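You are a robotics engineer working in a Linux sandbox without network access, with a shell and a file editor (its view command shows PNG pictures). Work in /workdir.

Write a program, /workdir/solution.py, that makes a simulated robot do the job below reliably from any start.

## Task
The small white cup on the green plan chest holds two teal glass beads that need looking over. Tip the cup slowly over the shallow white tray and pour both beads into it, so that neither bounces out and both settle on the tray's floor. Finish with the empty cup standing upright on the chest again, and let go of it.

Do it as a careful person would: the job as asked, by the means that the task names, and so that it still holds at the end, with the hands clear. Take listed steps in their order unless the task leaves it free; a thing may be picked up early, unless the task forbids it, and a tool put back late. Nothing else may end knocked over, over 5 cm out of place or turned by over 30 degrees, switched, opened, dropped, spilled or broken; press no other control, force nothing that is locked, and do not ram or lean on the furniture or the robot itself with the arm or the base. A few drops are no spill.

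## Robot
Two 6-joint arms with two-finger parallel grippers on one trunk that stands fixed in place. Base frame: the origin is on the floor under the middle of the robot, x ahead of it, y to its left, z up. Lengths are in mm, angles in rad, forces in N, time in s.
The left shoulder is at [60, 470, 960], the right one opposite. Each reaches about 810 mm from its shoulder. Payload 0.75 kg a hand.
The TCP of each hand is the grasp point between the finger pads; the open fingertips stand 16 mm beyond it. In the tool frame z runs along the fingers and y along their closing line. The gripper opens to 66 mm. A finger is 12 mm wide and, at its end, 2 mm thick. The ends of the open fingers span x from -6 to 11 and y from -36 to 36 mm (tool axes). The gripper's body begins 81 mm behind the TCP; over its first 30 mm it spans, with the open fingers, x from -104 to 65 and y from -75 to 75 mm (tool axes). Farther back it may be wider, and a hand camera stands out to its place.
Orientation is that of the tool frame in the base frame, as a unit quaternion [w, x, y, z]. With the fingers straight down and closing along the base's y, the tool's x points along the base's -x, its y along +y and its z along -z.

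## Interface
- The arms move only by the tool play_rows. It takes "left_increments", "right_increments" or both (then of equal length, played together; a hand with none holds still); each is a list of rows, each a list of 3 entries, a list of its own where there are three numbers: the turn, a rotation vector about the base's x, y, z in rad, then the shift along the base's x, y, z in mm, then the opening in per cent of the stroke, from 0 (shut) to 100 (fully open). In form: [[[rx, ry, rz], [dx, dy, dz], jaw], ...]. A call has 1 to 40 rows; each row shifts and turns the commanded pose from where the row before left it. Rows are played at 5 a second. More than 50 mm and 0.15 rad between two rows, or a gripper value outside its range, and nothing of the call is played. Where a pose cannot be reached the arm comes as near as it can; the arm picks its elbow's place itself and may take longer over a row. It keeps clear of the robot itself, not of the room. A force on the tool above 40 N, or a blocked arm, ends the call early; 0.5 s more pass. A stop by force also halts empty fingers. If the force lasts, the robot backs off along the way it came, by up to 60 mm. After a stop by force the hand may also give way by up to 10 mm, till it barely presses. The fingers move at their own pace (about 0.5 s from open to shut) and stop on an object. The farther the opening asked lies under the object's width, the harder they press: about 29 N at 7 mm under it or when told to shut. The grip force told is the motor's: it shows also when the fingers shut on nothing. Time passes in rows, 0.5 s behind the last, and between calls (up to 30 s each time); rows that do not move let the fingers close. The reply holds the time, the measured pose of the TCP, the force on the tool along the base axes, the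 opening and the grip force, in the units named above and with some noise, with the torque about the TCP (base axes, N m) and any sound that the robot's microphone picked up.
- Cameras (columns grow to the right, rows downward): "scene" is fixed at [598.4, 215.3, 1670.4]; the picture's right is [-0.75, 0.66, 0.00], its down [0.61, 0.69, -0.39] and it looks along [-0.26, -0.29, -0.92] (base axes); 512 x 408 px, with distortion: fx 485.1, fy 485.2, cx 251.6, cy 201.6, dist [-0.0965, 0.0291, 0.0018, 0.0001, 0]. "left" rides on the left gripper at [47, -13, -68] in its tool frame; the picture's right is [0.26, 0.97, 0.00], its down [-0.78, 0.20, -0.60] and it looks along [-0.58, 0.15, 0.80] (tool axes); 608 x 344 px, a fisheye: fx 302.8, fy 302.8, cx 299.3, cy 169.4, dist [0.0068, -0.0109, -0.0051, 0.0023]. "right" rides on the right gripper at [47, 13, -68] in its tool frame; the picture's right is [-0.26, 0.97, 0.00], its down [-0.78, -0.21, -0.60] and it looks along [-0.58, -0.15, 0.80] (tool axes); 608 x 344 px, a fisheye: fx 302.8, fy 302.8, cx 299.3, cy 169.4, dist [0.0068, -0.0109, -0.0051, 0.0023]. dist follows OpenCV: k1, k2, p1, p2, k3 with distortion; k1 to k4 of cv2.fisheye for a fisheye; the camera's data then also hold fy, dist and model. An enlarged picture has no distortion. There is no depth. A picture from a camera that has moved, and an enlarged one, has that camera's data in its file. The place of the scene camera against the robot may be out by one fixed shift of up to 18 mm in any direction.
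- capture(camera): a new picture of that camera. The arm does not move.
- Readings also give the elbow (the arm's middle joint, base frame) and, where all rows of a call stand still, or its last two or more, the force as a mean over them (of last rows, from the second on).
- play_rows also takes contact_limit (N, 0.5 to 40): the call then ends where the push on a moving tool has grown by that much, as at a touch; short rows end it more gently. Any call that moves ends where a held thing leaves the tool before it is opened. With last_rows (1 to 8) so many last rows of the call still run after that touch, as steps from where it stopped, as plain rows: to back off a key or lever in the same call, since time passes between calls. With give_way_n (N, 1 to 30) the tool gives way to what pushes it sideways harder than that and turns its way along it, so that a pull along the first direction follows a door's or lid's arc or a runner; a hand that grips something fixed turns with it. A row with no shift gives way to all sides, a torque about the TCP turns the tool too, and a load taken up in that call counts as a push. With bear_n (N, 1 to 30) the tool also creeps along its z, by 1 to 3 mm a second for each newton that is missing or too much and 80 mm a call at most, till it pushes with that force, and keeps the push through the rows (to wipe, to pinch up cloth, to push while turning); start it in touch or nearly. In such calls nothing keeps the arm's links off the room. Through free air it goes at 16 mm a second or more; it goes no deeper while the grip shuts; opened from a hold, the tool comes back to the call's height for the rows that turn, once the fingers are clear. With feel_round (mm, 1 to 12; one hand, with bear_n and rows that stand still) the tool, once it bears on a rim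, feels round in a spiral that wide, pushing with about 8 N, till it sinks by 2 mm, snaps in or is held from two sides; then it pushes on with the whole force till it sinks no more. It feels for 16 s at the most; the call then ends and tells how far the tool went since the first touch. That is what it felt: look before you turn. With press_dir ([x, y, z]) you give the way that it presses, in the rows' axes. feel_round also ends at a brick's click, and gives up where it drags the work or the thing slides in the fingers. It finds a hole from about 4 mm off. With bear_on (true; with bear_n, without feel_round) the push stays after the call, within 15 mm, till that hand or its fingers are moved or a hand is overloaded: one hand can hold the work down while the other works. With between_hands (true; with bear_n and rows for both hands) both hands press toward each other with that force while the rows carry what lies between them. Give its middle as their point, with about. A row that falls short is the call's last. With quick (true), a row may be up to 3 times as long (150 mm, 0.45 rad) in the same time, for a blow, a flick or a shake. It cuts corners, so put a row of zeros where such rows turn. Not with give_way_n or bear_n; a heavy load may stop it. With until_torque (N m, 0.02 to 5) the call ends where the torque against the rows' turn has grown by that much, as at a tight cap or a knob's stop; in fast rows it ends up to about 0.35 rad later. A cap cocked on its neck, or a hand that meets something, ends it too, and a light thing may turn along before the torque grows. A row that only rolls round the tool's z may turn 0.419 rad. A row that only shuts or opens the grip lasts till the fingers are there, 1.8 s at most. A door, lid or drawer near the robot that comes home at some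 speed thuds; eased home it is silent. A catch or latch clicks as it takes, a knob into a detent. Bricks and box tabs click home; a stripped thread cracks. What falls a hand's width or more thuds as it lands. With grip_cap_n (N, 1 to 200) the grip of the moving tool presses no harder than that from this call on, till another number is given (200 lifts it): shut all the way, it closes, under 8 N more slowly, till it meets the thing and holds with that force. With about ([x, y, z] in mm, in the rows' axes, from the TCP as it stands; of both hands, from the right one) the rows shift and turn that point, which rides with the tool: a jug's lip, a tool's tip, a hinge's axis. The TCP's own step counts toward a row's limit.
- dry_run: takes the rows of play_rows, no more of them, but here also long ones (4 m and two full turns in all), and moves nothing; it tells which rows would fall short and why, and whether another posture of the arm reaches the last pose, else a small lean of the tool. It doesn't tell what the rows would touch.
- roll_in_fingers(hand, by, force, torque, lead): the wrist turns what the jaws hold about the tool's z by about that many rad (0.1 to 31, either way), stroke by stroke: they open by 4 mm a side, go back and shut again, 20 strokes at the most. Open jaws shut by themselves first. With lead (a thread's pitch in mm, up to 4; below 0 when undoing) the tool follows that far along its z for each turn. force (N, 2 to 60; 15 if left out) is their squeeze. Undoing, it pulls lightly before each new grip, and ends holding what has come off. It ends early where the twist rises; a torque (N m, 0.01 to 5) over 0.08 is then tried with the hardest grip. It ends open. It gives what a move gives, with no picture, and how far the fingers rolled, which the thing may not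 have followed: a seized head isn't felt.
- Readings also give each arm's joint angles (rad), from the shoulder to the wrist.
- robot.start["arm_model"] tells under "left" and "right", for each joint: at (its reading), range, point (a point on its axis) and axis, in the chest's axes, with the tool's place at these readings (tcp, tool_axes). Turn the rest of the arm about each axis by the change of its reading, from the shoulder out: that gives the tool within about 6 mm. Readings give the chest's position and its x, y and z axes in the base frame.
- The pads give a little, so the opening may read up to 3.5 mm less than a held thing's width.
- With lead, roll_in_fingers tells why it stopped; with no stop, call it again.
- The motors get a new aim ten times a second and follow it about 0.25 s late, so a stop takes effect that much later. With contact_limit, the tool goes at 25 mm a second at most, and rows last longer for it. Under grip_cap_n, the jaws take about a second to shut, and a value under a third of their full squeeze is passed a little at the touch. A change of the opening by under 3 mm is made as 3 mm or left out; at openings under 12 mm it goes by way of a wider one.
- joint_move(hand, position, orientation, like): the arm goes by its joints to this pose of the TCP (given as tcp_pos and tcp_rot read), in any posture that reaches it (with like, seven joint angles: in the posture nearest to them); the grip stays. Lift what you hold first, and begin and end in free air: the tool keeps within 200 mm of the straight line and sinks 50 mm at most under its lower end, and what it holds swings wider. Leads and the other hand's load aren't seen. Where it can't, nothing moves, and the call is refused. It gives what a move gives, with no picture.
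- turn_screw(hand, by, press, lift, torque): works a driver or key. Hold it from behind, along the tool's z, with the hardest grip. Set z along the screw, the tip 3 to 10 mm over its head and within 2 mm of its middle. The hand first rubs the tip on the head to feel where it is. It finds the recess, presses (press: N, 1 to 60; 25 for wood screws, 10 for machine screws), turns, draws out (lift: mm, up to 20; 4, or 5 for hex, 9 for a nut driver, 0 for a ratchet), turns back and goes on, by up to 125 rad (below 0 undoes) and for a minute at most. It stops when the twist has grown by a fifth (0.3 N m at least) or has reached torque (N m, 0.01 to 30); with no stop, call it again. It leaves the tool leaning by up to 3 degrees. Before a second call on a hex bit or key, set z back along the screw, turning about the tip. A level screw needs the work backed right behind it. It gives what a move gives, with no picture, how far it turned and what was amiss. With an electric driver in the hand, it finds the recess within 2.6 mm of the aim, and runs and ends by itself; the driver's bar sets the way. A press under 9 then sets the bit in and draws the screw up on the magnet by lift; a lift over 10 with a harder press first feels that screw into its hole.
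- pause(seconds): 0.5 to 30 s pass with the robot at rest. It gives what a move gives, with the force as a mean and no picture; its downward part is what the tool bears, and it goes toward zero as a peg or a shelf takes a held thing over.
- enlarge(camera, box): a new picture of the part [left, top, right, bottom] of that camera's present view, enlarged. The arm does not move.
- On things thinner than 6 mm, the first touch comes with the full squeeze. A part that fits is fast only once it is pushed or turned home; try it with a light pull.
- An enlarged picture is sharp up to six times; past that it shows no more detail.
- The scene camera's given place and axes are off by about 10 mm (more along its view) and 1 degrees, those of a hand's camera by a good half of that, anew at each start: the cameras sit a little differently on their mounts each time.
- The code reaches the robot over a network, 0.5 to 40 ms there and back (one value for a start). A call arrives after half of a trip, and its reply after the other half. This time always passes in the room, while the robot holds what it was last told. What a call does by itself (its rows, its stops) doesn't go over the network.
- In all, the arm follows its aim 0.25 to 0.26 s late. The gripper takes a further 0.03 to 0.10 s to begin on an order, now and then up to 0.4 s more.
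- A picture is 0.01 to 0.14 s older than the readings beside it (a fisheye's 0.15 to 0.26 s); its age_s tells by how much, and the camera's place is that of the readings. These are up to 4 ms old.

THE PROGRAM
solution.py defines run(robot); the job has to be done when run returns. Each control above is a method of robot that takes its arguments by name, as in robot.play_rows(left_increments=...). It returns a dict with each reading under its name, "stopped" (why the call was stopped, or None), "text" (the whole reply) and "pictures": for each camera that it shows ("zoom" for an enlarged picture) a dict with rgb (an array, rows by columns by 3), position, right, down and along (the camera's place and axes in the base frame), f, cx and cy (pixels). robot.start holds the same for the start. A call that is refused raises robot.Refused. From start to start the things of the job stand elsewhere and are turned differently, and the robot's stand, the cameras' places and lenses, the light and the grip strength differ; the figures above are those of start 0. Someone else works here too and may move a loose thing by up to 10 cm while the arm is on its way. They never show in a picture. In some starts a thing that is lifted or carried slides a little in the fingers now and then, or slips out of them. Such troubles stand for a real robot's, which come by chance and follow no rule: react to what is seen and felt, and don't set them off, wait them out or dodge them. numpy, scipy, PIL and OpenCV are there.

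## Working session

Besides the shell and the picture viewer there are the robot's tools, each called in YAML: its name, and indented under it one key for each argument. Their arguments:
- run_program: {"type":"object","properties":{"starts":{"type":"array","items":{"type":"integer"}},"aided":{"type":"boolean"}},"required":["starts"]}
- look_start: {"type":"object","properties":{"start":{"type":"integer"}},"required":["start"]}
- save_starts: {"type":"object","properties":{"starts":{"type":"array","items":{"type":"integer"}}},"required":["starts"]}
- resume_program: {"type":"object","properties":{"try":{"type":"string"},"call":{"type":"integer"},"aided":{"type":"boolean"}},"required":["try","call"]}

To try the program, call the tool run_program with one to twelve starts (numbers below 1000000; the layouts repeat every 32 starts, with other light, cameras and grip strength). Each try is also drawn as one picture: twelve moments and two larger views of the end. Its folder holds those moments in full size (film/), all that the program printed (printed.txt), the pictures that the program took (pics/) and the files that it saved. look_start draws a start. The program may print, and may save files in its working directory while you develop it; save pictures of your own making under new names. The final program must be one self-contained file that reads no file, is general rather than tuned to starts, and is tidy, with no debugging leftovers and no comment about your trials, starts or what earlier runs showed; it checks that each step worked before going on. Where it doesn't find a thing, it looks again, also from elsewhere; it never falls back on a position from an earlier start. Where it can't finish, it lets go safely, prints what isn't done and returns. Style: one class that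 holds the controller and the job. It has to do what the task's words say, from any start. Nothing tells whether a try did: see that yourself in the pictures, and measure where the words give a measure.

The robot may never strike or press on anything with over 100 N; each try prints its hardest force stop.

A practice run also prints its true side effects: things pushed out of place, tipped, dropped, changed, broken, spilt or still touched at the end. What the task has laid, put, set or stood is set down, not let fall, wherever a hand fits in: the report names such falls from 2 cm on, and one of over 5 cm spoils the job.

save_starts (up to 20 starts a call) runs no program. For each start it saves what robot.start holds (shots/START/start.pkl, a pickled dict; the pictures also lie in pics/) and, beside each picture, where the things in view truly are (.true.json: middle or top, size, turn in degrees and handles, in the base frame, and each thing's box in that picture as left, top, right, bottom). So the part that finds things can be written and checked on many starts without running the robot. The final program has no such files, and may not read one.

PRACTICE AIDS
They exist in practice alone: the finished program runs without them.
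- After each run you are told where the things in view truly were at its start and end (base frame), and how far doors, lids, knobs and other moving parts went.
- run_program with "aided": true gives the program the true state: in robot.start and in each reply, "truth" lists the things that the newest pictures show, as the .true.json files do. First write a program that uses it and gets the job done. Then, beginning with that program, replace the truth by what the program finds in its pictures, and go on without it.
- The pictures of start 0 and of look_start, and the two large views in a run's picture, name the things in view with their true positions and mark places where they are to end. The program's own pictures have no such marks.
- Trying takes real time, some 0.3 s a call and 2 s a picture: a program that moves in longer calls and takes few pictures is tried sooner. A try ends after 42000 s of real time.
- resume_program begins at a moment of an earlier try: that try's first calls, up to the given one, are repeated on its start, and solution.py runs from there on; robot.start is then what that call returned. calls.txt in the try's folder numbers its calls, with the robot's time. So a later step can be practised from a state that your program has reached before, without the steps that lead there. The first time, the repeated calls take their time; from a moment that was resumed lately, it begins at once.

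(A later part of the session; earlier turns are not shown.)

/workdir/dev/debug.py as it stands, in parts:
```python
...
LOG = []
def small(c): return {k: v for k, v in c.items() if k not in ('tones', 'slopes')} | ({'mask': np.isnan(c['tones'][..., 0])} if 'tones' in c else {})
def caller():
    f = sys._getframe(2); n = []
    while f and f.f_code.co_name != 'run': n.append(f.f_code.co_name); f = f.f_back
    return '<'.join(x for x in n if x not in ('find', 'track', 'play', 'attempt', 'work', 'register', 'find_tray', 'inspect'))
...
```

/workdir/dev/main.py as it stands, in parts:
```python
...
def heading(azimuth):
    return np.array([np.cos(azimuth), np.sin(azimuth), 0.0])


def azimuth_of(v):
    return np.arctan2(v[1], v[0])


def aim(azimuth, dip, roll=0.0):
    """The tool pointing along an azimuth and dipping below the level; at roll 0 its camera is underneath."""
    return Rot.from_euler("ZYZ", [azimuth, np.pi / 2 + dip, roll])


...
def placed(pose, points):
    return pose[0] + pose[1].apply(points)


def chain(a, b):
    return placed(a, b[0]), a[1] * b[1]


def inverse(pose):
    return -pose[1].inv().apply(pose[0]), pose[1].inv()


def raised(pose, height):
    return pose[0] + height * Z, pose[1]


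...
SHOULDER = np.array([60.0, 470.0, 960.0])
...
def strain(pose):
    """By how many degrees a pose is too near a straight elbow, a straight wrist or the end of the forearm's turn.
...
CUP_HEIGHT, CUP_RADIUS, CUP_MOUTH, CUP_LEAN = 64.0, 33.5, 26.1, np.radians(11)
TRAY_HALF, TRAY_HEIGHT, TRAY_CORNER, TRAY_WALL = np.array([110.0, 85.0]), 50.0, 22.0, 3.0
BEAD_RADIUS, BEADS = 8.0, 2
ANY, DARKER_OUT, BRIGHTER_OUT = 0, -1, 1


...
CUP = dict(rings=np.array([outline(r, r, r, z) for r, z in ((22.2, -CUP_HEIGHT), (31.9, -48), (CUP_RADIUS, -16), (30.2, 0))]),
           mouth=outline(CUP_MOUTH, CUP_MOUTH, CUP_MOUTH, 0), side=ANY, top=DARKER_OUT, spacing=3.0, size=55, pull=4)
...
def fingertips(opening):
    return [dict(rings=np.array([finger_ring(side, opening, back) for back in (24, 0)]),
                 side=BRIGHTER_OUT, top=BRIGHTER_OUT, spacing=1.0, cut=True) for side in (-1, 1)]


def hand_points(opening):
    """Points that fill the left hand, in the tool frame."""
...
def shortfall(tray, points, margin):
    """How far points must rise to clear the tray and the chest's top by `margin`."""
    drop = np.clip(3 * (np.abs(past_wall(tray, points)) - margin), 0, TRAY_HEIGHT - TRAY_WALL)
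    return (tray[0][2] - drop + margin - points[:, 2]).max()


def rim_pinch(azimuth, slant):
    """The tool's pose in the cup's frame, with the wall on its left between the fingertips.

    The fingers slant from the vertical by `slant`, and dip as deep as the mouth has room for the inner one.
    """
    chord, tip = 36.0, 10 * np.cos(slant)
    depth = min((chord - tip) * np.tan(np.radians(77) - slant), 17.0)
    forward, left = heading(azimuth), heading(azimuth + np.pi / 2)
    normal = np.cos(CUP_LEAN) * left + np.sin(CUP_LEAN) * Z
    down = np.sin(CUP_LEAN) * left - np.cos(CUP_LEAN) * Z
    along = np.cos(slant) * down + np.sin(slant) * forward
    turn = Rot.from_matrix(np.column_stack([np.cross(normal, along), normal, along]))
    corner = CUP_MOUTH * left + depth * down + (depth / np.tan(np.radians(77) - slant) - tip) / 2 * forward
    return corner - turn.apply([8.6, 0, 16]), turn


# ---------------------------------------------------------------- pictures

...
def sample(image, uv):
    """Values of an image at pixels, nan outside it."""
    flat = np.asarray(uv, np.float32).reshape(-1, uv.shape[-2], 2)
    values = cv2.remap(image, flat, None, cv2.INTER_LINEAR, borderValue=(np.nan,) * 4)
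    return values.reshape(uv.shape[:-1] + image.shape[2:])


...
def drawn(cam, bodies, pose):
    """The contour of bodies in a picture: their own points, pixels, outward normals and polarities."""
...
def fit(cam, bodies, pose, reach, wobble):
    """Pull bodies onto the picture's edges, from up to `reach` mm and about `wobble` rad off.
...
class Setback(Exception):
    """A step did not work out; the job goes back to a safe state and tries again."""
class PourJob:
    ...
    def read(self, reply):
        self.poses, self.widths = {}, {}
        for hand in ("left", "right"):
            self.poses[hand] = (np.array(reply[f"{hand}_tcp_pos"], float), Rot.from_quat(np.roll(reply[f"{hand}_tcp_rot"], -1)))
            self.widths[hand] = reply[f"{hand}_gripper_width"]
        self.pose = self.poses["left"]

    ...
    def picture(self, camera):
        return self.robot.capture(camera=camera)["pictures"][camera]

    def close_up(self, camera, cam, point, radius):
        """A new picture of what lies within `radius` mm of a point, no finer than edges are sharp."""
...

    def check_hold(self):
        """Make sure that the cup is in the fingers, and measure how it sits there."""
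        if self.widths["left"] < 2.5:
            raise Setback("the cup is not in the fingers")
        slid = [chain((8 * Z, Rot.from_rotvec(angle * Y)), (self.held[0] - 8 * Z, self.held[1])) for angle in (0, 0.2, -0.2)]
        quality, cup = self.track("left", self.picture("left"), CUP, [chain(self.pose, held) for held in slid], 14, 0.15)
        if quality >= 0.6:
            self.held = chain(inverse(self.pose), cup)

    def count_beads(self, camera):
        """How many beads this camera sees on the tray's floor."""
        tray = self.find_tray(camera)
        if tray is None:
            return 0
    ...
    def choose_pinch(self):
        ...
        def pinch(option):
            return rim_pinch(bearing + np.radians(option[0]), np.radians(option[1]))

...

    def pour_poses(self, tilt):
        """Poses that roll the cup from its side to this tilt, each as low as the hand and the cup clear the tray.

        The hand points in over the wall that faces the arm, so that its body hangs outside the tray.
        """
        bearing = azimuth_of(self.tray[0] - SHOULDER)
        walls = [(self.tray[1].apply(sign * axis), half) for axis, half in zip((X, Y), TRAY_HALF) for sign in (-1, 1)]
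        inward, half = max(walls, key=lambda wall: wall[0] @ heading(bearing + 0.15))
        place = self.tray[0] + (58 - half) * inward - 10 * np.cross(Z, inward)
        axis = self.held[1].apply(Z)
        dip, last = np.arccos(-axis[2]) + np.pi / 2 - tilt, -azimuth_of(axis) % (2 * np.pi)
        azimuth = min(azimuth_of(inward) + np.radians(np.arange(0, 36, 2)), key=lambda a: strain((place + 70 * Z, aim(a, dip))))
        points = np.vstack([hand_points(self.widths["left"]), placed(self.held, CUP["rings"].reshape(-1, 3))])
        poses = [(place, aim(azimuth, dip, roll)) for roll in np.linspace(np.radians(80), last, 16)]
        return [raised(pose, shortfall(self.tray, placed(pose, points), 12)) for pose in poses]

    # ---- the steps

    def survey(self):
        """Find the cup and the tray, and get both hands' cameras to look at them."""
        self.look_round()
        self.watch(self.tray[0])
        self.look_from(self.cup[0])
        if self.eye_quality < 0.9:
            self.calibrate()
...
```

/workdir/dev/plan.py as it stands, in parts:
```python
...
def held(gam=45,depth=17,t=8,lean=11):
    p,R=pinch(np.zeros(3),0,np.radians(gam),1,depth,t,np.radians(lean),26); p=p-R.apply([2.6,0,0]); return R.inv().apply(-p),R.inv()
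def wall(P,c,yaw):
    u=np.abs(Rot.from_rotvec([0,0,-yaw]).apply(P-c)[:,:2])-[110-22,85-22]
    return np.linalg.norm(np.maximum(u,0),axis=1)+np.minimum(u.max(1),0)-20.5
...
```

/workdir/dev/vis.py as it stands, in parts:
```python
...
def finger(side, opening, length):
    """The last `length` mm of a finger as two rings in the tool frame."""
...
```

```bash
cd /workdir; cat dev/debug.py; cat dev/t_hold.py; cat dev/p_hold.py; cat dev/t_pour.py
```

```text
import pickle, io, contextlib, traceback, sys, time
np.set_printoptions(precision=1, suppress=True, linewidth=160)
LOG = []
def small(c): return {k: v for k, v in c.items() if k not in ('tones', 'slopes')} | ({'mask': np.isnan(c['tones'][..., 0])} if 'tones' in c else {})
def caller():
    f = sys._getframe(2); n = []
    while f and f.f_code.co_name != 'run': n.append(f.f_code.co_name); f = f.f_back
    return '<'.join(x for x in n if x not in ('find', 'track', 'play', 'attempt', 'work', 'register', 'find_tray', 'inspect'))
class Dbg(PourJob):
    def read(s, r):
        super().read(r); s.reply = r
        for l in r['text'].split('\n'):
            if l.startswith('heard'): print('   ', l)
        if r['stopped']: print('   STOP', r['stopped'], r['left_force'], r['left_joint angles'])
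    def move(s, *g, **k):
        super().move(*g, **k); g = g[-1]
        print('  mv t%.0f' % s.reply['clock'], caller(), g[0].round(), 'err', s.pose[0] - g[0], 'F %.0f' % np.linalg.norm(s.reply['left_force']), 'w', s.widths['left'], 'q', np.degrees(joints_for(s.pose))[2:].round())
    def close_up(s, camera, *a):
        s.zoom = super().close_up(camera, *a); s.zcam = camera; return s.zoom
    def picture(s, camera):
        r = s.robot.capture(camera=camera); s.raw = r['pictures'][camera]
        if 'truth' in r: s.truth = r['truth']
        if 'truth' in r and sys._getframe(1).f_code.co_name in ('wait', 'register', 'count_beads'): print('     truth', [(t['name'][:4], t['centre'], t['tilt']) for t in r['truth'] if t['name'] in ('glazed cup', 'barrel bead', 'developing tray')]) if camera != 'left' else 0
        return s.raw
    def track(s, camera, cam, body, guesses, *a):
        q, p = super().track(camera, cam, body, guesses, *a); name = 'tray' if body is TRAY else 'cup'
        print('#%d' % len(LOG), caller(), camera, name, 'q %.2f' % q, p[0].round(), 'd', p[0] - guesses[0][0], 'ang %.1f' % np.degrees(swing(p[1].apply(Z), guesses[0][1].apply(Z)).magnitude()))
        LOG.append(dict(tag=caller(), camera=camera, body=name, c=small(s.zoom), raw=s.raw, fit=p, q=q, guesses=guesses, args=a, pose=s.pose, held=s.held, truth=getattr(s, 'truth', None), tray=s.tray)); return q, p
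    def choose_pinch(s):
        p = super().choose_pinch(); z = p[1].apply(Z); print('pinch az %.0f slant %.0f' % (np.degrees(azimuth_of(z) - azimuth_of(s.cup[0] - SHOULDER)), np.degrees(np.arccos(-z[2] / np.cos(CUP_LEAN)))), 'overlap %.0f' % shortfall(s.tray, s.cup[0] + placed(p, hand_points(36)), 8)); return p
    def wait(s, rows, jaw=None):
        if 'truth' in s.robot.start and jaw is not None: s.picture('scene')
        super().wait(rows, jaw)
        if 'truth' in s.robot.start and (jaw is not None or rows == 6): print('wait', jaw, 'w', s.widths['left']); s.picture('scene')
    def attempt(s, step):
        print('>', step.__name__); return super().attempt(step)
    def calibrate(s): super().calibrate(); print('cal %.2f' % s.eye_quality, s.eye_error)
    def register(s, cup, e):
        old = s.tray; t = super().register(cup, e); print('reg', s.tray[0].round(), 'd', s.tray[0] - old[0], 'yaw %.0f' % np.degrees(s.tray[1].as_rotvec()[2])); return t
    def check_hold(s):
        t = super().check_hold(); print('held', s.held[0], 57.3 * s.held[1].apply(Z)); return t
    def count_beads(s, camera):
        n = super().count_beads(camera); print('#%d beads' % len(LOG), camera, n); LOG.append(dict(tag='beads', camera=camera, c=small(s.zoom), n=n, tray=s.tray_in.get(camera))); return n
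def run(robot):
    buf = io.StringIO()
    with contextlib.redirect_stdout(buf):
        try: Dbg(robot).run()
        except Exception: print(traceback.format_exc())
    open('out.txt', 'w').write(buf.getvalue()); pickle.dump(LOG, open('log.pkl', 'wb'))
import sys,glob,time,json; exec(open('/workdir/dev/show.py').read().split("if __name__")[0])
from multiprocessing import Pool
def prep(d): return toned(d['c'],d['c']['mask'].astype(np.uint8))
def hold(slant,depth,ahead):
    normal=np.cos(CUP_LEAN)*Y+np.sin(CUP_LEAN)*Z; down=np.sin(CUP_LEAN)*Y-np.cos(CUP_LEAN)*Z
    along=np.cos(slant)*down+np.sin(slant)*X
    turn=Rot.from_matrix(np.column_stack([np.cross(normal,along),normal,along]))
    return inverse((CUP_MOUTH*Y+depth*down+ahead*X-turn.apply([8.6,0,16]),turn))
def desc(h):
    a=h[1].apply(Z); c=np.array([8.6,0,16])-h[0]; f=unit(np.cross(Y,a))
    return np.degrees(np.arctan2(-a[0],-a[2])),-c@a,c@f,np.degrees(np.arcsin(a[1])),h[0][1]
def job(a):
    n,i=a; d=load(n)[i]; cam=prep(d); out=[]; t=time.time()
    for s in range(28,60,4):
        for dep,ah in [(a,b) for a in (7,11,15,18) for b in (-2,2,6,10)]:
            q,p=fit(cam,[CUP],chain(d['pose'],hold(np.radians(s),dep,ah)),4,0.08)
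            uv=drawn(cam,[CUP],p)[1]; vis=(~np.isnan(sample(cam['tones'],uv)[:,0])).sum(); on=q*max(vis,.45*len(uv))
            out.append((q,on,vis,desc(chain(inverse(d['pose']),p)),p))
    return n,i,out,desc(chain(inverse(d['pose']),d['fit'])),d['q'],time.time()-t
if __name__=='__main__':
    J=[]
    for f in sorted(glob.glob('/workdir/runs/01[346]_start*/log.pkl')):
        n=f.split('/')[-2].replace('start',''); J+=[(n,i) for i,d in enumerate(load(n)) if d['tag'].startswith('check_hold')]
    with Pool(2) as P: R=P.map(job,J)
    pickle.dump(R,open('/workdir/dev/hold.pkl','wb'))
import pickle,numpy as np
R=pickle.load(open('/workdir/dev/hold.pkl','rb')); last=None; print(len(R),np.mean([r[5] for r in R]))
for n,i,out,old,q,t in R:
    b=max(out,key=lambda o:o[1]-.5*(o[2]-o[1]))
    if n!=last: print('\n'+n[2:],end=' '); last=n
    print('| %.2f %d:'%(b[0],b[1]),*['%.0f'%v for v in b[3]],('(old %.0f)'%old[0] if abs(old[0]-b[3][0])>3 else ''),end=' ')
import sys,glob,time,json; exec(open('/workdir/dev/show.py').read().split("if __name__")[0])
C=[]
for f in sorted(glob.glob('/workdir/runs/01[36]_start*/log.pkl')):
    n=f.split('/')[-2].replace('start',''); L=load(n)
    c=[d for d in L if d['tag'].startswith('check_hold') and 'set_down' in d['tag']]
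    if c and '146' not in n: C.append((n,c[0]['held'],c[0]['tray']))
def short(tray,points,margin,ramp):
    drop=np.clip(ramp*(np.abs(past_wall(tray,points))-margin),0,TRAY_HEIGHT-TRAY_WALL)
    v=(tray[0][2]-drop+margin-points[:,2]); return v.max(),v.argmax()
def plan(held,tray,inset,dip,margin,ramp,tilt):
    bearing=azimuth_of(tray[0]-SHOULDER)
    walls=[(tray[1].apply(sign*axis),half) for axis,half in zip((X,Y),TRAY_HALF) for sign in (-1,1)]
    inward,half=max(walls,key=lambda w:w[0]@heading(bearing+0.15)); place=tray[0]+(inset-half)*inward-10*np.cross(Z,inward)
    axis=held[1].apply(Z); last=-azimuth_of(axis)%(2*np.pi)
    dip=np.arccos(-axis[2])+np.pi/2-np.radians(134) if dip is None else np.arccos(-axis[2])+np.pi/2-np.radians(dip)
    az=min(azimuth_of(inward)+np.radians(np.arange(0,36,2)),key=lambda a:strain((place+70*Z,aim(a,dip))))
    pts=np.vstack([hand_points(6),placed(held,CUP['rings'].reshape(-1,3))])
    roll=min(np.linspace(1.2,last,80),key=lambda r:abs(np.degrees(np.arccos((aim(az,dip,r)*held[1]).apply(Z)[2]))-tilt))
    pose=(place,aim(az,dip,roll)); h,i=short(tray,placed(pose,pts),margin,ramp); pose=raised(pose,h)
    m=placed(chain(pose,held),CUP['mouth']); lip=m[m[:,2].argmin()]
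    return lip[2]-tray[0][2]+47,-past_wall(tray,lip),np.degrees(az-azimuth_of(inward)),*pts[i]
for inset,dip,margin,ramp in [(68,130,12,3),(58,134,12,3),(58,122,12,3),(50,134,12,3),(50,122,12,3),(50,122,12,8),(50,122,10,8),(46,122,10,8),(46,128,10,8),(46,134,10,8),(42,122,10,8),(42,134,10,8)]:
    o=[np.array([plan(h,t,inset,dip,margin,ramp,tilt) for n,h,t in C]) for tilt in (105,120)]
    print(inset,dip,margin,ramp,*['| lip %.0f max %.0f in %.0f az %.0f max %.0f'%(a[:,0].mean(),a[:,0].max(),a[:,1].mean(),a[:,2].mean(),a[:,2].max())+' %s'%np.median(a[:,3:],0).round() for a in o])
```

```bash
cd /workdir; sed -n 315,562p dev/main.py
```

```text
def fit(cam, bodies, pose, reach, wobble):
    """Pull bodies onto the picture's edges, from up to `reach` mm and about `wobble` rad off.

    Returns the share of the visible contour that lies on edges, and the pose.
    """
    scale = pixels_per_mm(cam, pose[0])
    slack, moved = np.r_[np.full(3, 30.0), wobble * np.ones(3)], np.zeros(6)
    for span in np.geomspace(max(reach * scale, 2.5), max(0.6 * scale, 2.0), 7):
        points, uv, normals, polarity = drawn(cam, bodies, pose)
        offsets = np.linspace(-span, span, 2 * int(2 * span) + 1)
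        strength = edge_strength(cam, uv + offsets[:, None, None] * normals, normals, polarity)
        visible = ~np.isnan(strength[len(offsets) // 2])
        strength = np.nan_to_num(strength)
        peak = (strength > np.roll(strength, 1, axis=0)) & (strength >= np.roll(strength, -1, axis=0))
        peak[[0, -1]] = False
        rated = peak * strength * np.exp(-0.5 * (offsets[:, None] / span) ** 2)
        k, i = rated.argmax(axis=0), np.arange(len(uv))
        found = visible & (rated[k, i] > 0.12)
        if found.sum() < 8:
            return 0.0, pose
        before, top, after = (strength[(k + d) % len(offsets), i] for d in (-1, 0, 1))
        miss = offsets[k] + (offsets[1] - offsets[0]) * 0.5 * (after - before) / np.maximum(2 * top - before - after, 1e-6)
        arms = pose[1].apply(points)
        motions = list(np.eye(3)) + [np.cross(axis, arms) for axis in np.eye(3)]
        jacobian = 1e3 * np.column_stack([((project(cam, pose[0] + arms + 1e-3 * m) - uv) * normals).sum(-1) for m in motions])
        change = np.zeros(6)
        for _ in range(6):
            weighted = jacobian.T * found * top / ((0.3 * span) ** 2 + (miss - jacobian @ change) ** 2)
            change = np.linalg.solve(weighted @ jacobian + np.diag(slack ** -2.0), weighted @ miss - moved / slack ** 2)
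        moved += change
        pose = pose[0] + change[:3], Rot.from_rotvec(change[3:]) * pose[1]
    on_edge = found & (top > 0.2) & (np.abs(miss - jacobian @ change) < 0.5 * span)
    return on_edge.sum() / max(visible.sum(), 0.45 * len(uv)), pose


def best_fit(cam, body, guesses, reach, wobble):
    """The quality and pose of the best fit of a body within `reach` mm of one of the guesses."""
    depth = max(reach, np.linalg.norm(guesses[0][0] - cam["position"]) / 15)
    best = fit(cam, [body], guesses[0], 3, wobble)
    for guess in guesses + [None]:
        for start in scan(cam, [body], guess or best[1], reach, depth) if best[0] < 0.9 else []:
            if best[0] < 0.9:
                found = fit(cam, [body], start, body["pull"], wobble)
                best = found if found[0] > best[0] + 0.02 else best
    return best


def sightings(cam, body, heights, count=4):
    """The likeliest upright poses of the cup or the tray with its rim at one of these heights, best first."""
    step, oblong = 2.5, body is TRAY
    reach = int(np.linalg.norm(body["mouth"], axis=1).max() / step) + 3
    grid = np.stack(np.meshgrid(np.arange(150, 1000, step), np.arange(-600, 700, step)), axis=-1)
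    rim = np.vstack([np.linspace(a, b, int(np.linalg.norm(b - a) / 2) + 1, endpoint=False)
                     for a, b in zip(body["mouth"], np.roll(body["mouth"], -1, axis=0))])
    white, found = np.nanpercentile(cam["tones"][..., 0], 95), []
    for height in heights:
        plan = sample(cam["tones"], project(cam, np.dstack([grid, np.full(grid.shape[:2], height)])))
        gy, gx = np.nan_to_num(np.gradient(plan, axis=(0, 1)))
        strength = (gx * gx + gy * gy).sum(-1) + 0.04 ** 2
        if oblong:    # edges of either contrast round a bright floor
            fields = (gx * gx - gy * gy).sum(-1) / strength, 2 * (gx * gy).sum(-1) / strength
            weight = cv2.blur(np.exp(np.nan_to_num(plan[..., 0] - white, nan=-0.7)).clip(0, 1), (50, 50))
        else:         # a dark mouth in a bright rim
            fields, weight = (gx[..., 0] / np.sqrt(strength), gy[..., 0] / np.sqrt(strength)), 1.0
        for yaw in np.radians(np.arange(0, 180 if oblong else 1, 5)):
            turn = Rot.from_rotvec(yaw * Z)
            points = turn.apply(rim)
            way = np.gradient(points, axis=0)
            normal = np.arctan2(-way[:, 0], way[:, 1]) * (2 if oblong else 1)
            cells = tuple(np.round(points[:, 1::-1] / step).astype(int).T + reach)
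            score = 0
            for field, shares in zip(fields, (np.cos(normal), np.sin(normal))):
                kernel = np.zeros((2 * reach + 1,) * 2, np.float32)
                np.add.at(kernel, cells, shares / len(points))
                score += weight * cv2.filter2D(field.astype(np.float32), -1, cv2.GaussianBlur(kernel, (3, 3), 0))
            for _ in range(count):
                row, column = np.unravel_index(score.argmax(), score.shape)
                found.append((score[row, column], np.r_[grid[row, column], height], turn))
                score[max(row - 12, 0):row + 13, max(column - 12, 0):column + 13] = 0
    best = []
    for _, place, turn in sorted(found, key=lambda item: -item[0]):
        ray = unit(place - cam["position"])
        if len(best) < count and all(np.linalg.norm(np.cross(ray, other - place)) > 30 for other, _ in best):
            best.append((place, turn))
    return best


def tinted_share(cam, region):
    """How much of the hull of the points `region` differs in hue from the rest; what is nearly black is left out."""
    tones = cam["tones"][(cover(cam, [region]) > 0) & ~np.isnan(cam["tones"][..., 0])]
    if len(tones) == 0:
        return 1.0
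    greenness = tones[tones[:, 0] > np.median(tones[:, 0]) - 1.1, 1]
    return (np.abs(greenness - np.median(greenness)) > 0.25).mean()


def teal_spots(cam, region, point):
    """How many bead-sized teal spots lie in the hull of the points `region`, at about the distance of `point`."""
    inside = (cover(cam, [region]) > 0) & ~np.isnan(cam["tones"][..., 1])
    if not inside.any():
        return 0
    greenness = np.nan_to_num(cam["tones"][..., 1])
    teal = (inside & (greenness > np.median(greenness[inside]) + 0.6)).astype(np.float32)
    radius = BEAD_RADIUS * pixels_per_mm(cam, point)
    count = 0
    while True:
        _, share, _, spot = cv2.minMaxLoc(cv2.GaussianBlur(teal, (0, 0), radius / 2))
        if share < 0.25:
            return count
        cv2.circle(teal, spot, int(1.3 * radius), 0, -1)
        count += 1


# ---------------------------------------------------------------- the job

class Setback(Exception):
    """A step did not work out; the job goes back to a safe state and tries again."""


class PourJob:
    OPEN, ASTRIDE, SHUT = 100.0, 52.0, 0.0

    def __init__(self, robot):
        self.robot = robot
        self.jaw = self.OPEN
        self.eye_error, self.eye_quality = np.zeros(3), 0.0   # the left camera's offset on its mount
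        self.cup = self.tray = None                           # poses in terms of the left arm's readings
        self.tray_in = {}                                     # the tray's pose as each camera saw it last
        self.home = None                                      # where the cup stood when first taken
        self.grasp = self.held = None                         # the tool's pose then; the cup's pose in the tool
        self.way_back = []                                    # safe poses from over the cup to over the tray
        self.watched = None                                   # the point that the right camera is aimed at
        self.tilts = list(np.radians([134, 148]))             # how far each pour that is left tips the cup
        self.poured = self.standing = False                   # no more tipping is needed; the cup is back
        self.beads = 0                                        # beads seen in the tray
        self.read(robot.start)
        self.resync()

    # ---- moving

    def read(self, reply):
        self.poses, self.widths = {}, {}
        for hand in ("left", "right"):
            self.poses[hand] = (np.array(reply[f"{hand}_tcp_pos"], float), Rot.from_quat(np.roll(reply[f"{hand}_tcp_rot"], -1)))
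            self.widths[hand] = reply[f"{hand}_gripper_width"]
        self.pose = self.poses["left"]

    def resync(self):
        """Take the command to be the measured pose, as it is at the start and after a stop."""
        self.sag = SAG.copy()
        self.command = pose_at(joints_for(self.pose) + np.clip(0, SAG - PLAY, SAG + PLAY))

    def play(self, rows, hand="left"):
        for first in range(0, len(rows), 40):
            reply = self.robot.play_rows(**{f"{hand}_increments": rows[first:first + 40]})
            self.read(reply)
            if reply["stopped"]:
                if hand == "left":
                    self.resync()
                raise Setback(reply["stopped"])

    def wait(self, rows, jaw=None):
        self.jaw = self.jaw if jaw is None else jaw
        self.play(rows_through([self.command] * (rows + 1), self.jaw))

    def move(self, *goals, shift=25.0, spin=0.1):
        """Take the left tool through poses, each joint's command leading it by its sag and play."""
        q = joints_for(self.pose)
        lead, commands = joints_for(self.command) - q, [self.command]
        for a, b in zip((self.pose,) + goals, goals):
            for pose in between(a, b, shift, spin):
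                step = joints_for(pose) - q
                q = q + step
                if q[2] < 0.45 or np.abs(step).max() > 1.0:
                    raise Setback("the arm cannot go that way")
                lead = np.clip(lead + 8 * step, self.sag - PLAY, self.sag + PLAY)
                commands += between(commands[-1], pose_at(q + lead), 48, 0.14)
        self.play(rows_through(commands + commands[-1:], self.jaw))
        self.command = commands[-1]
        seen = joints_for(self.command) - joints_for(self.pose)
        driven = np.abs(lead - self.sag) > 0.99 * PLAY
        self.sag += 0.7 * (seen - np.where(driven, lead, np.clip(seen, self.sag - PLAY, self.sag + PLAY)))

    def look_from(self, point):
        """Hold the left camera over a point and a little short of it."""
        self.jaw, bearing = self.OPEN, azimuth_of(point - SHOULDER)
        self.move((point - 170 * heading(bearing - 0.05) + 150 * Z, aim(bearing - 0.15, np.radians(80))), shift=35)

    def watch(self, point):
        """Aim the right camera at a point, between its own fingers and well clear of the left hand."""
        if self.watched is not None and np.linalg.norm(point - self.watched) < 55:
            return
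        bearing, elevation = azimuth_of(point - SHOULDER * [1, -1, 1]) - 0.2, np.radians(48)
        ray = np.cos(elevation) * heading(bearing) - np.sin(elevation) * Z
        goal = point + 30 * Z - 310 * ray, aim(bearing + 0.15, elevation + np.radians(27))
        start = self.poses["right"]
        self.play(rows_through([start] + between(start, goal, 30, 0.1) + [goal], self.OPEN), "right")
        self.watched, self.tray_in["right"] = point, None

    # ---- seeing

    def prepare(self, camera, cam):
        """Tone a picture; in a hand's picture also hide the fingers, and correct the left camera's place."""
        if camera == "scene":
            return toned(cam)
        pose, sure = self.poses[camera], camera == "left" and self.eye_quality > 0
        if sure:
            cam = dict(cam, position=cam["position"] - pose[1].apply(self.eye_error))
        rings = [[placed(pose, finger_ring(side, self.widths[camera], back)) for back in range(0, 72, 6)] for side in (-1, 1)]
        hidden = cover(cam, [np.vstack(pair) for finger in rings for pair in zip(finger, finger[1:])])
        size = 2 * int(cam["f"] / (80 if sure else 25)) + 1
        return toned(cam, cv2.dilate(hidden, np.ones((size, size), np.uint8)))

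    def picture(self, camera):
        return self.robot.capture(camera=camera)["pictures"][camera]

    def close_up(self, camera, cam, point, radius):
        """A new picture of what lies within `radius` mm of a point, no finer than edges are sharp."""
        height, width = cam["rgb"].shape[:2]
        half = np.clip(radius * pixels_per_mm(cam, point), 20, height / 2 - 1)
        centre = np.clip(project(cam, point), half, [width - half, height - half])
        box = np.r_[centre - half, centre + half].astype(int).tolist()
        zoom = self.robot.enlarge(camera=camera, box=box)["pictures"]["zoom"]
        k = min(2.2 / pixels_per_mm(zoom, point), 1.0)
        zoom = dict(zoom, rgb=cv2.resize(zoom["rgb"], None, fx=k, fy=k, interpolation=cv2.INTER_AREA),
                    cx=(zoom["cx"] + 0.5) * k - 0.5, cy=(zoom["cy"] + 0.5) * k - 0.5, f=zoom["f"] * k, fy=zoom["f"] * k)
        return self.prepare(camera, zoom)

    def track(self, camera, cam, body, guesses, reach, wobble):
        """The quality and pose of the best fit of the cup or the tray near one of the guesses."""
        middle = placed(guesses[0], -25 * Z)
        zoom = self.close_up(camera, cam, middle, body["size"] + reach)
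        quality, pose = best_fit(zoom, body, guesses, reach, wobble)
        if body is TRAY:    # other oblong things are not white all over
            quality -= 2 * tinted_share(zoom, placed(pose, body["rings"].reshape(-1, 3)))
        return quality, pose

    def find(self, camera, body, heights, guess=None, reach=15, enough=0.63):
        """The pose of the standing cup or the tray in a camera's terms: near a guess, else anywhere; or None.

        A fit that lands right on the guess needs less quality than one in a new place.
        """
        cam, wobble = self.picture(camera), [0.02, 0.02, 0.1] if camera == "scene" else 0.08

        def stands(pose):
            return tilt_of(pose[1]).magnitude() < 0.25 and min(heights) - 25 < pose[0][2] < max(heights) + 25
```

```bash
cd /workdir; cp dev/main.py dev/main_v2.py; python - <<'E'
s=open('dev/main.py').read()
a=s.index('def rim_pinch'); b=s.index('# ---------------------------------------------------------------- pictures')
s=s[:a]+'''def rim_grip(azimuth, slant, depth, ahead):
    """The tool's pose in the cup's frame, with the wall on its left between the fingertips.

    The fingers slant from the vertical; their tips end `depth` mm under the rim and `ahead` mm past the middle.
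    """
    forward, left = heading(azimuth), heading(azimuth + np.pi / 2)
    normal = np.cos(CUP_LEAN) * left + np.sin(CUP_LEAN) * Z
    down = np.sin(CUP_LEAN) * left - np.cos(CUP_LEAN) * Z
    along = np.cos(slant) * down + np.sin(slant) * forward
    turn = Rot.from_matrix(np.column_stack([np.cross(normal, along), normal, along]))
    return CUP_MOUTH * left + depth * down + ahead * forward - turn.apply([8.6, 0, 16]), turn


def deepest_grip(azimuth, slant):
    """The grip on the rim that dips as deep as the mouth has room for the inner finger."""
    chord, tip, slope = 36.0, 10 * np.cos(slant), np.tan(np.radians(77) - slant)
    depth = min((chord - tip) * slope, 17.0)
    return rim_grip(azimuth, slant, depth, (depth / slope - tip) / 2)


'''+s[b:]
s=s.replace('return rim_pinch(bearing','return deepest_grip(bearing')
a=s.index('    def check_hold'); b=s.index('    def count_beads')
s=s[:a]+'''    def check_hold(self):
        """Make sure that the cup is in the fingers, and measure how it has settled there."""
        if self.widths["left"] < 2.5:
            raise Setback("the cup is not in the fingers")
        zoom = self.close_up("left", self.picture("left"), placed(chain(self.pose, self.held), -25 * Z), 70)
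        grips = [rim_grip(0, np.radians(slant), depth, ahead)
                 for slant in range(28, 57, 4) for depth in (7, 11, 15, 18) for ahead in (-2, 2, 6, 10)]
        fits = [fit(zoom, [CUP], chain(self.pose, inverse(grip)), 4, 0.08) for grip in grips]
        quality, cup = max(fits, key=lambda found: support(zoom, CUP, *found))
        if quality >= 0.6:
            self.held = chain(inverse(self.pose), cup)

'''+s[b:]
s=s.replace('''def best_fit(cam''','''def support(cam, body, quality, pose):
    """Points of a fitted contour that lie on edges, less half of the visible ones that do not."""
    uv = drawn(cam, [body], pose)[1]
    visible = np.isfinite(sample(cam["tones"], uv)[:, 0]).sum()
    return 1.5 * quality * max(visible, 0.45 * len(uv)) - 0.5 * visible


def best_fit(cam''')
a=s.index('    def pour_poses'); b=s.index('    # ---- the steps')
s=s[:a]+'''    def pour_poses(self, tilt):
        """Poses that tip the cup from its side to this tilt, each as low as the hand and the cup clear the tray.

        The hand points in over the wall that faces the arm, so that its body hangs outside the tray. It rolls
        until the beads run out, which keeps the cup's lip low, and then raises its fingers for the rest.
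        """
        bearing = azimuth_of(self.tray[0] - SHOULDER)
        walls = [(self.tray[1].apply(sign * axis), half) for axis, half in zip((X, Y), TRAY_HALF) for sign in (-1, 1)]
        inward, half = max(walls, key=lambda wall: wall[0] @ heading(bearing + 0.15))
        place = self.tray[0] + (55 - half) * inward - 10 * np.cross(Z, inward)
        axis = self.held[1].apply(Z)
        dips = np.arccos(-axis[2]) + np.pi / 2 - np.linspace(RUN_OUT, tilt, 5)
        rolls = np.linspace(np.radians(80), -azimuth_of(axis) % (2 * np.pi), 16)
        azimuth = min(azimuth_of(inward) + np.radians(np.arange(0, 36, 2)),
                      key=lambda a: max(strain((place + 70 * Z, aim(a, dip))) for dip in dips))
        turns = [aim(azimuth, dips[0], roll) for roll in rolls] + [aim(azimuth, dip, rolls[-1]) for dip in dips[1:]]
        points = np.vstack([hand_points(self.widths["left"]), placed(self.held, CUP["rings"].reshape(-1, 3))])
        return [raised((place, turn), shortfall(self.tray, placed((place, turn), points), 12)) for turn in turns]

'''+s[b:]
s=s.replace("BEAD_RADIUS, BEADS = 8.0, 2\n","BEAD_RADIUS, BEADS = 8.0, 2\nRUN_OUT = np.radians(122)    # the tilt by which beads leave the cup over its inward-leaning wall\n")
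open('dev/main.py','w').write(s)
E
cat dev/show.py; cat dev/sum.py; cat dev/grip.py
```

```text
import sys,pickle; exec(open('/workdir/dev/main.py').read())
np.set_printoptions(precision=1,suppress=True,linewidth=160)
def tile(d,size=300,crop=True,raw=False):
    c=d['raw'] if raw else d['c']; rgb=(255*(c['rgb']/255.)**.75).astype(np.uint8); H,W=rgb.shape[:2]
    if 'mask' in c: rgb[c['mask'],2]+=np.minimum(255-rgb[c['mask'],2],50)
    uv=drawn(c,[CUP if d['body']=='cup' else TRAY],d['fit'])[1] if 'fit' in d else np.zeros((0,2))
    w=uv[(uv[:,0]>0)&(uv[:,0]<W)&(uv[:,1]>0)&(uv[:,1]<H)]
    if len(w)<5 or not crop: w=np.array([[W*.1,H*.1],[W*.9,H*.9]])
    m=(w.max(0)+w.min(0))/2; z=size/2/((w.max(0)-w.min(0)).max()/2*1.25)
    M=np.array([[z,0,size/2-z*m[0]],[0,z,size/2-z*m[1]]]); im=cv2.warpAffine(rgb,M,(size,size),flags=cv2.INTER_CUBIC)
    for u in uv[::1 if d.get('body')=='cup' else 3]:
        q=M@np.r_[u,1]
        if abs(q).max()<5000: cv2.circle(im,(int(round(q[0])),int(round(q[1]))),1,(255,0,0),-1)
    cv2.putText(im,'%s %s'%(d.get('id',''),'%.2f'%d['q'] if 'q' in d else d.get('n','')),(3,14),0,.5,(255,255,0),1); return im
def sheet(t,cols=5,f='/workdir/dev/m.png'):
    t=t+[0*t[0]]*(-len(t)%cols); cv2.imwrite(f,np.vstack([np.hstack(t[i:i+cols]) for i in range(0,len(t),cols)])[...,::-1])
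def load(r):
    import glob; f=glob.glob('/workdir/runs/%s/log.pkl'%r.replace('_','_start'))[0]; L=pickle.load(open(f,'rb'))
    for i,d in enumerate(L): d['id']='%s#%d'%(r,i)
    return L
if __name__=='__main__':
    T=[]
    for a in sys.argv[1:]:
        r,_,ids=a.partition(':'); L=load(r)
        for i in (ids.split(',') if ids else map(str,range(len(L)))): T.append(tile(L[int(i.rstrip('fr'))],crop=i[-1] not in 'fr',raw=i[-1]=='r'))
    sheet(T)
import sys,glob,re
for f in sorted(glob.glob('/workdir/runs/%s_start*/out.txt'%sys.argv[1])):
    L=open(f).read().split('\n'); o=[]; F=0; E=0
    for l in L:
        m=re.match(r'#(\d+) (\S*) (\w+) (\w+) q (\S+)',l)
        if m: o.append('%s:%s%s%s'%(m[1],m[3][0],m[4][0].upper(),m[5][1:] if m[5][0]=='0' else '1'))
        elif re.match(r'#\d+ beads',l): w=l.split(); o.append('%s:B%s=%s'%(w[0][1:],w[2][0],w[3]))
        elif l.startswith('cal'): o.append('cal'+l[4:8])
        elif l.startswith('pinch'): w=l.split(); o.append('(%s,%s,%s)'%(w[2],w[4],w[6]))
        elif l.startswith('  mv'): F=max(F,int(re.search(r' F (\d+)',l)[1]))
        elif re.search('heard|STOP|Setback|Done|Not done|Error',l): o.append('['+l.strip()[:70 if 'Done' not in l else 4]+']')
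    print(f.split('start')[1].split('/')[0],'F',F,*o)
import sys,glob,re,pickle,numpy as np
np.set_printoptions(precision=1,suppress=True)
for r in sys.argv[1:]:
  for f in sorted(glob.glob('/workdir/runs/%s_start*/out.txt'%r)):
    o=[]
    for l in open(f):
        if l.startswith('pinch'): p=l.split()[4]
        if l.startswith('wait 0'): o.append('| s%s w%s'%(p,l.split()[3]))
        m=re.search(r' w (\S+) q',l)
        if m: w=m[1]
        if l.startswith('held'):
            v=np.array(re.findall(r'-?\d+\.\d*',l),float); a=v[3:]/57.3; o.append('(w%s s%.0f d%.0f)'%(w,np.degrees(np.arctan2(-a[0],-a[2])),-(np.array([8.6,0,16])-v[:3])@a))
    L=pickle.load(open(f.replace('out.txt','log.pkl'),'rb')); t=[d['fit'][0] for d in L if d.get('body')=='tray' and d['camera']=='right' and d['q']>.6]
    t=[x for x in t if np.linalg.norm(x-t[0])<15] if t else [np.zeros(3)]
    print(f.split('start')[1].split('/')[0],*o,'tray',t[-1]-t[0])
```

```bash
cd /workdir; python - <<'E'
s=open('dev/debug.py').read()
s=s.replace("""        t = super().check_hold(); print('held', s.held[0], 57.3 * s.held[1].apply(Z)); return t
""","""        old = s.held; super().check_hold(); p = chain(s.pose, s.held); q = fit(s.zoom, [CUP], p, 1, 0.01)[0]
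        print('#%d' % len(LOG), 'check_hold<' + caller(), 'left', 'cup', 'q %.2f' % q, 'kept' if old is s.held else ''); print('held', s.held[0], 57.3 * s.held[1].apply(Z))
        LOG.append(dict(tag='check_hold<' + caller(), camera='left', body='cup', c=small(s.zoom), raw=s.raw, fit=p, q=q, pose=s.pose, held=s.held, truth=getattr(s, 'truth', None), tray=s.tray))
""")
open('dev/debug.py','w').write(s)
E
cat dev/main.py dev/debug.py > solution.py; python -c "
import solution"
```

```text
(no output)
```

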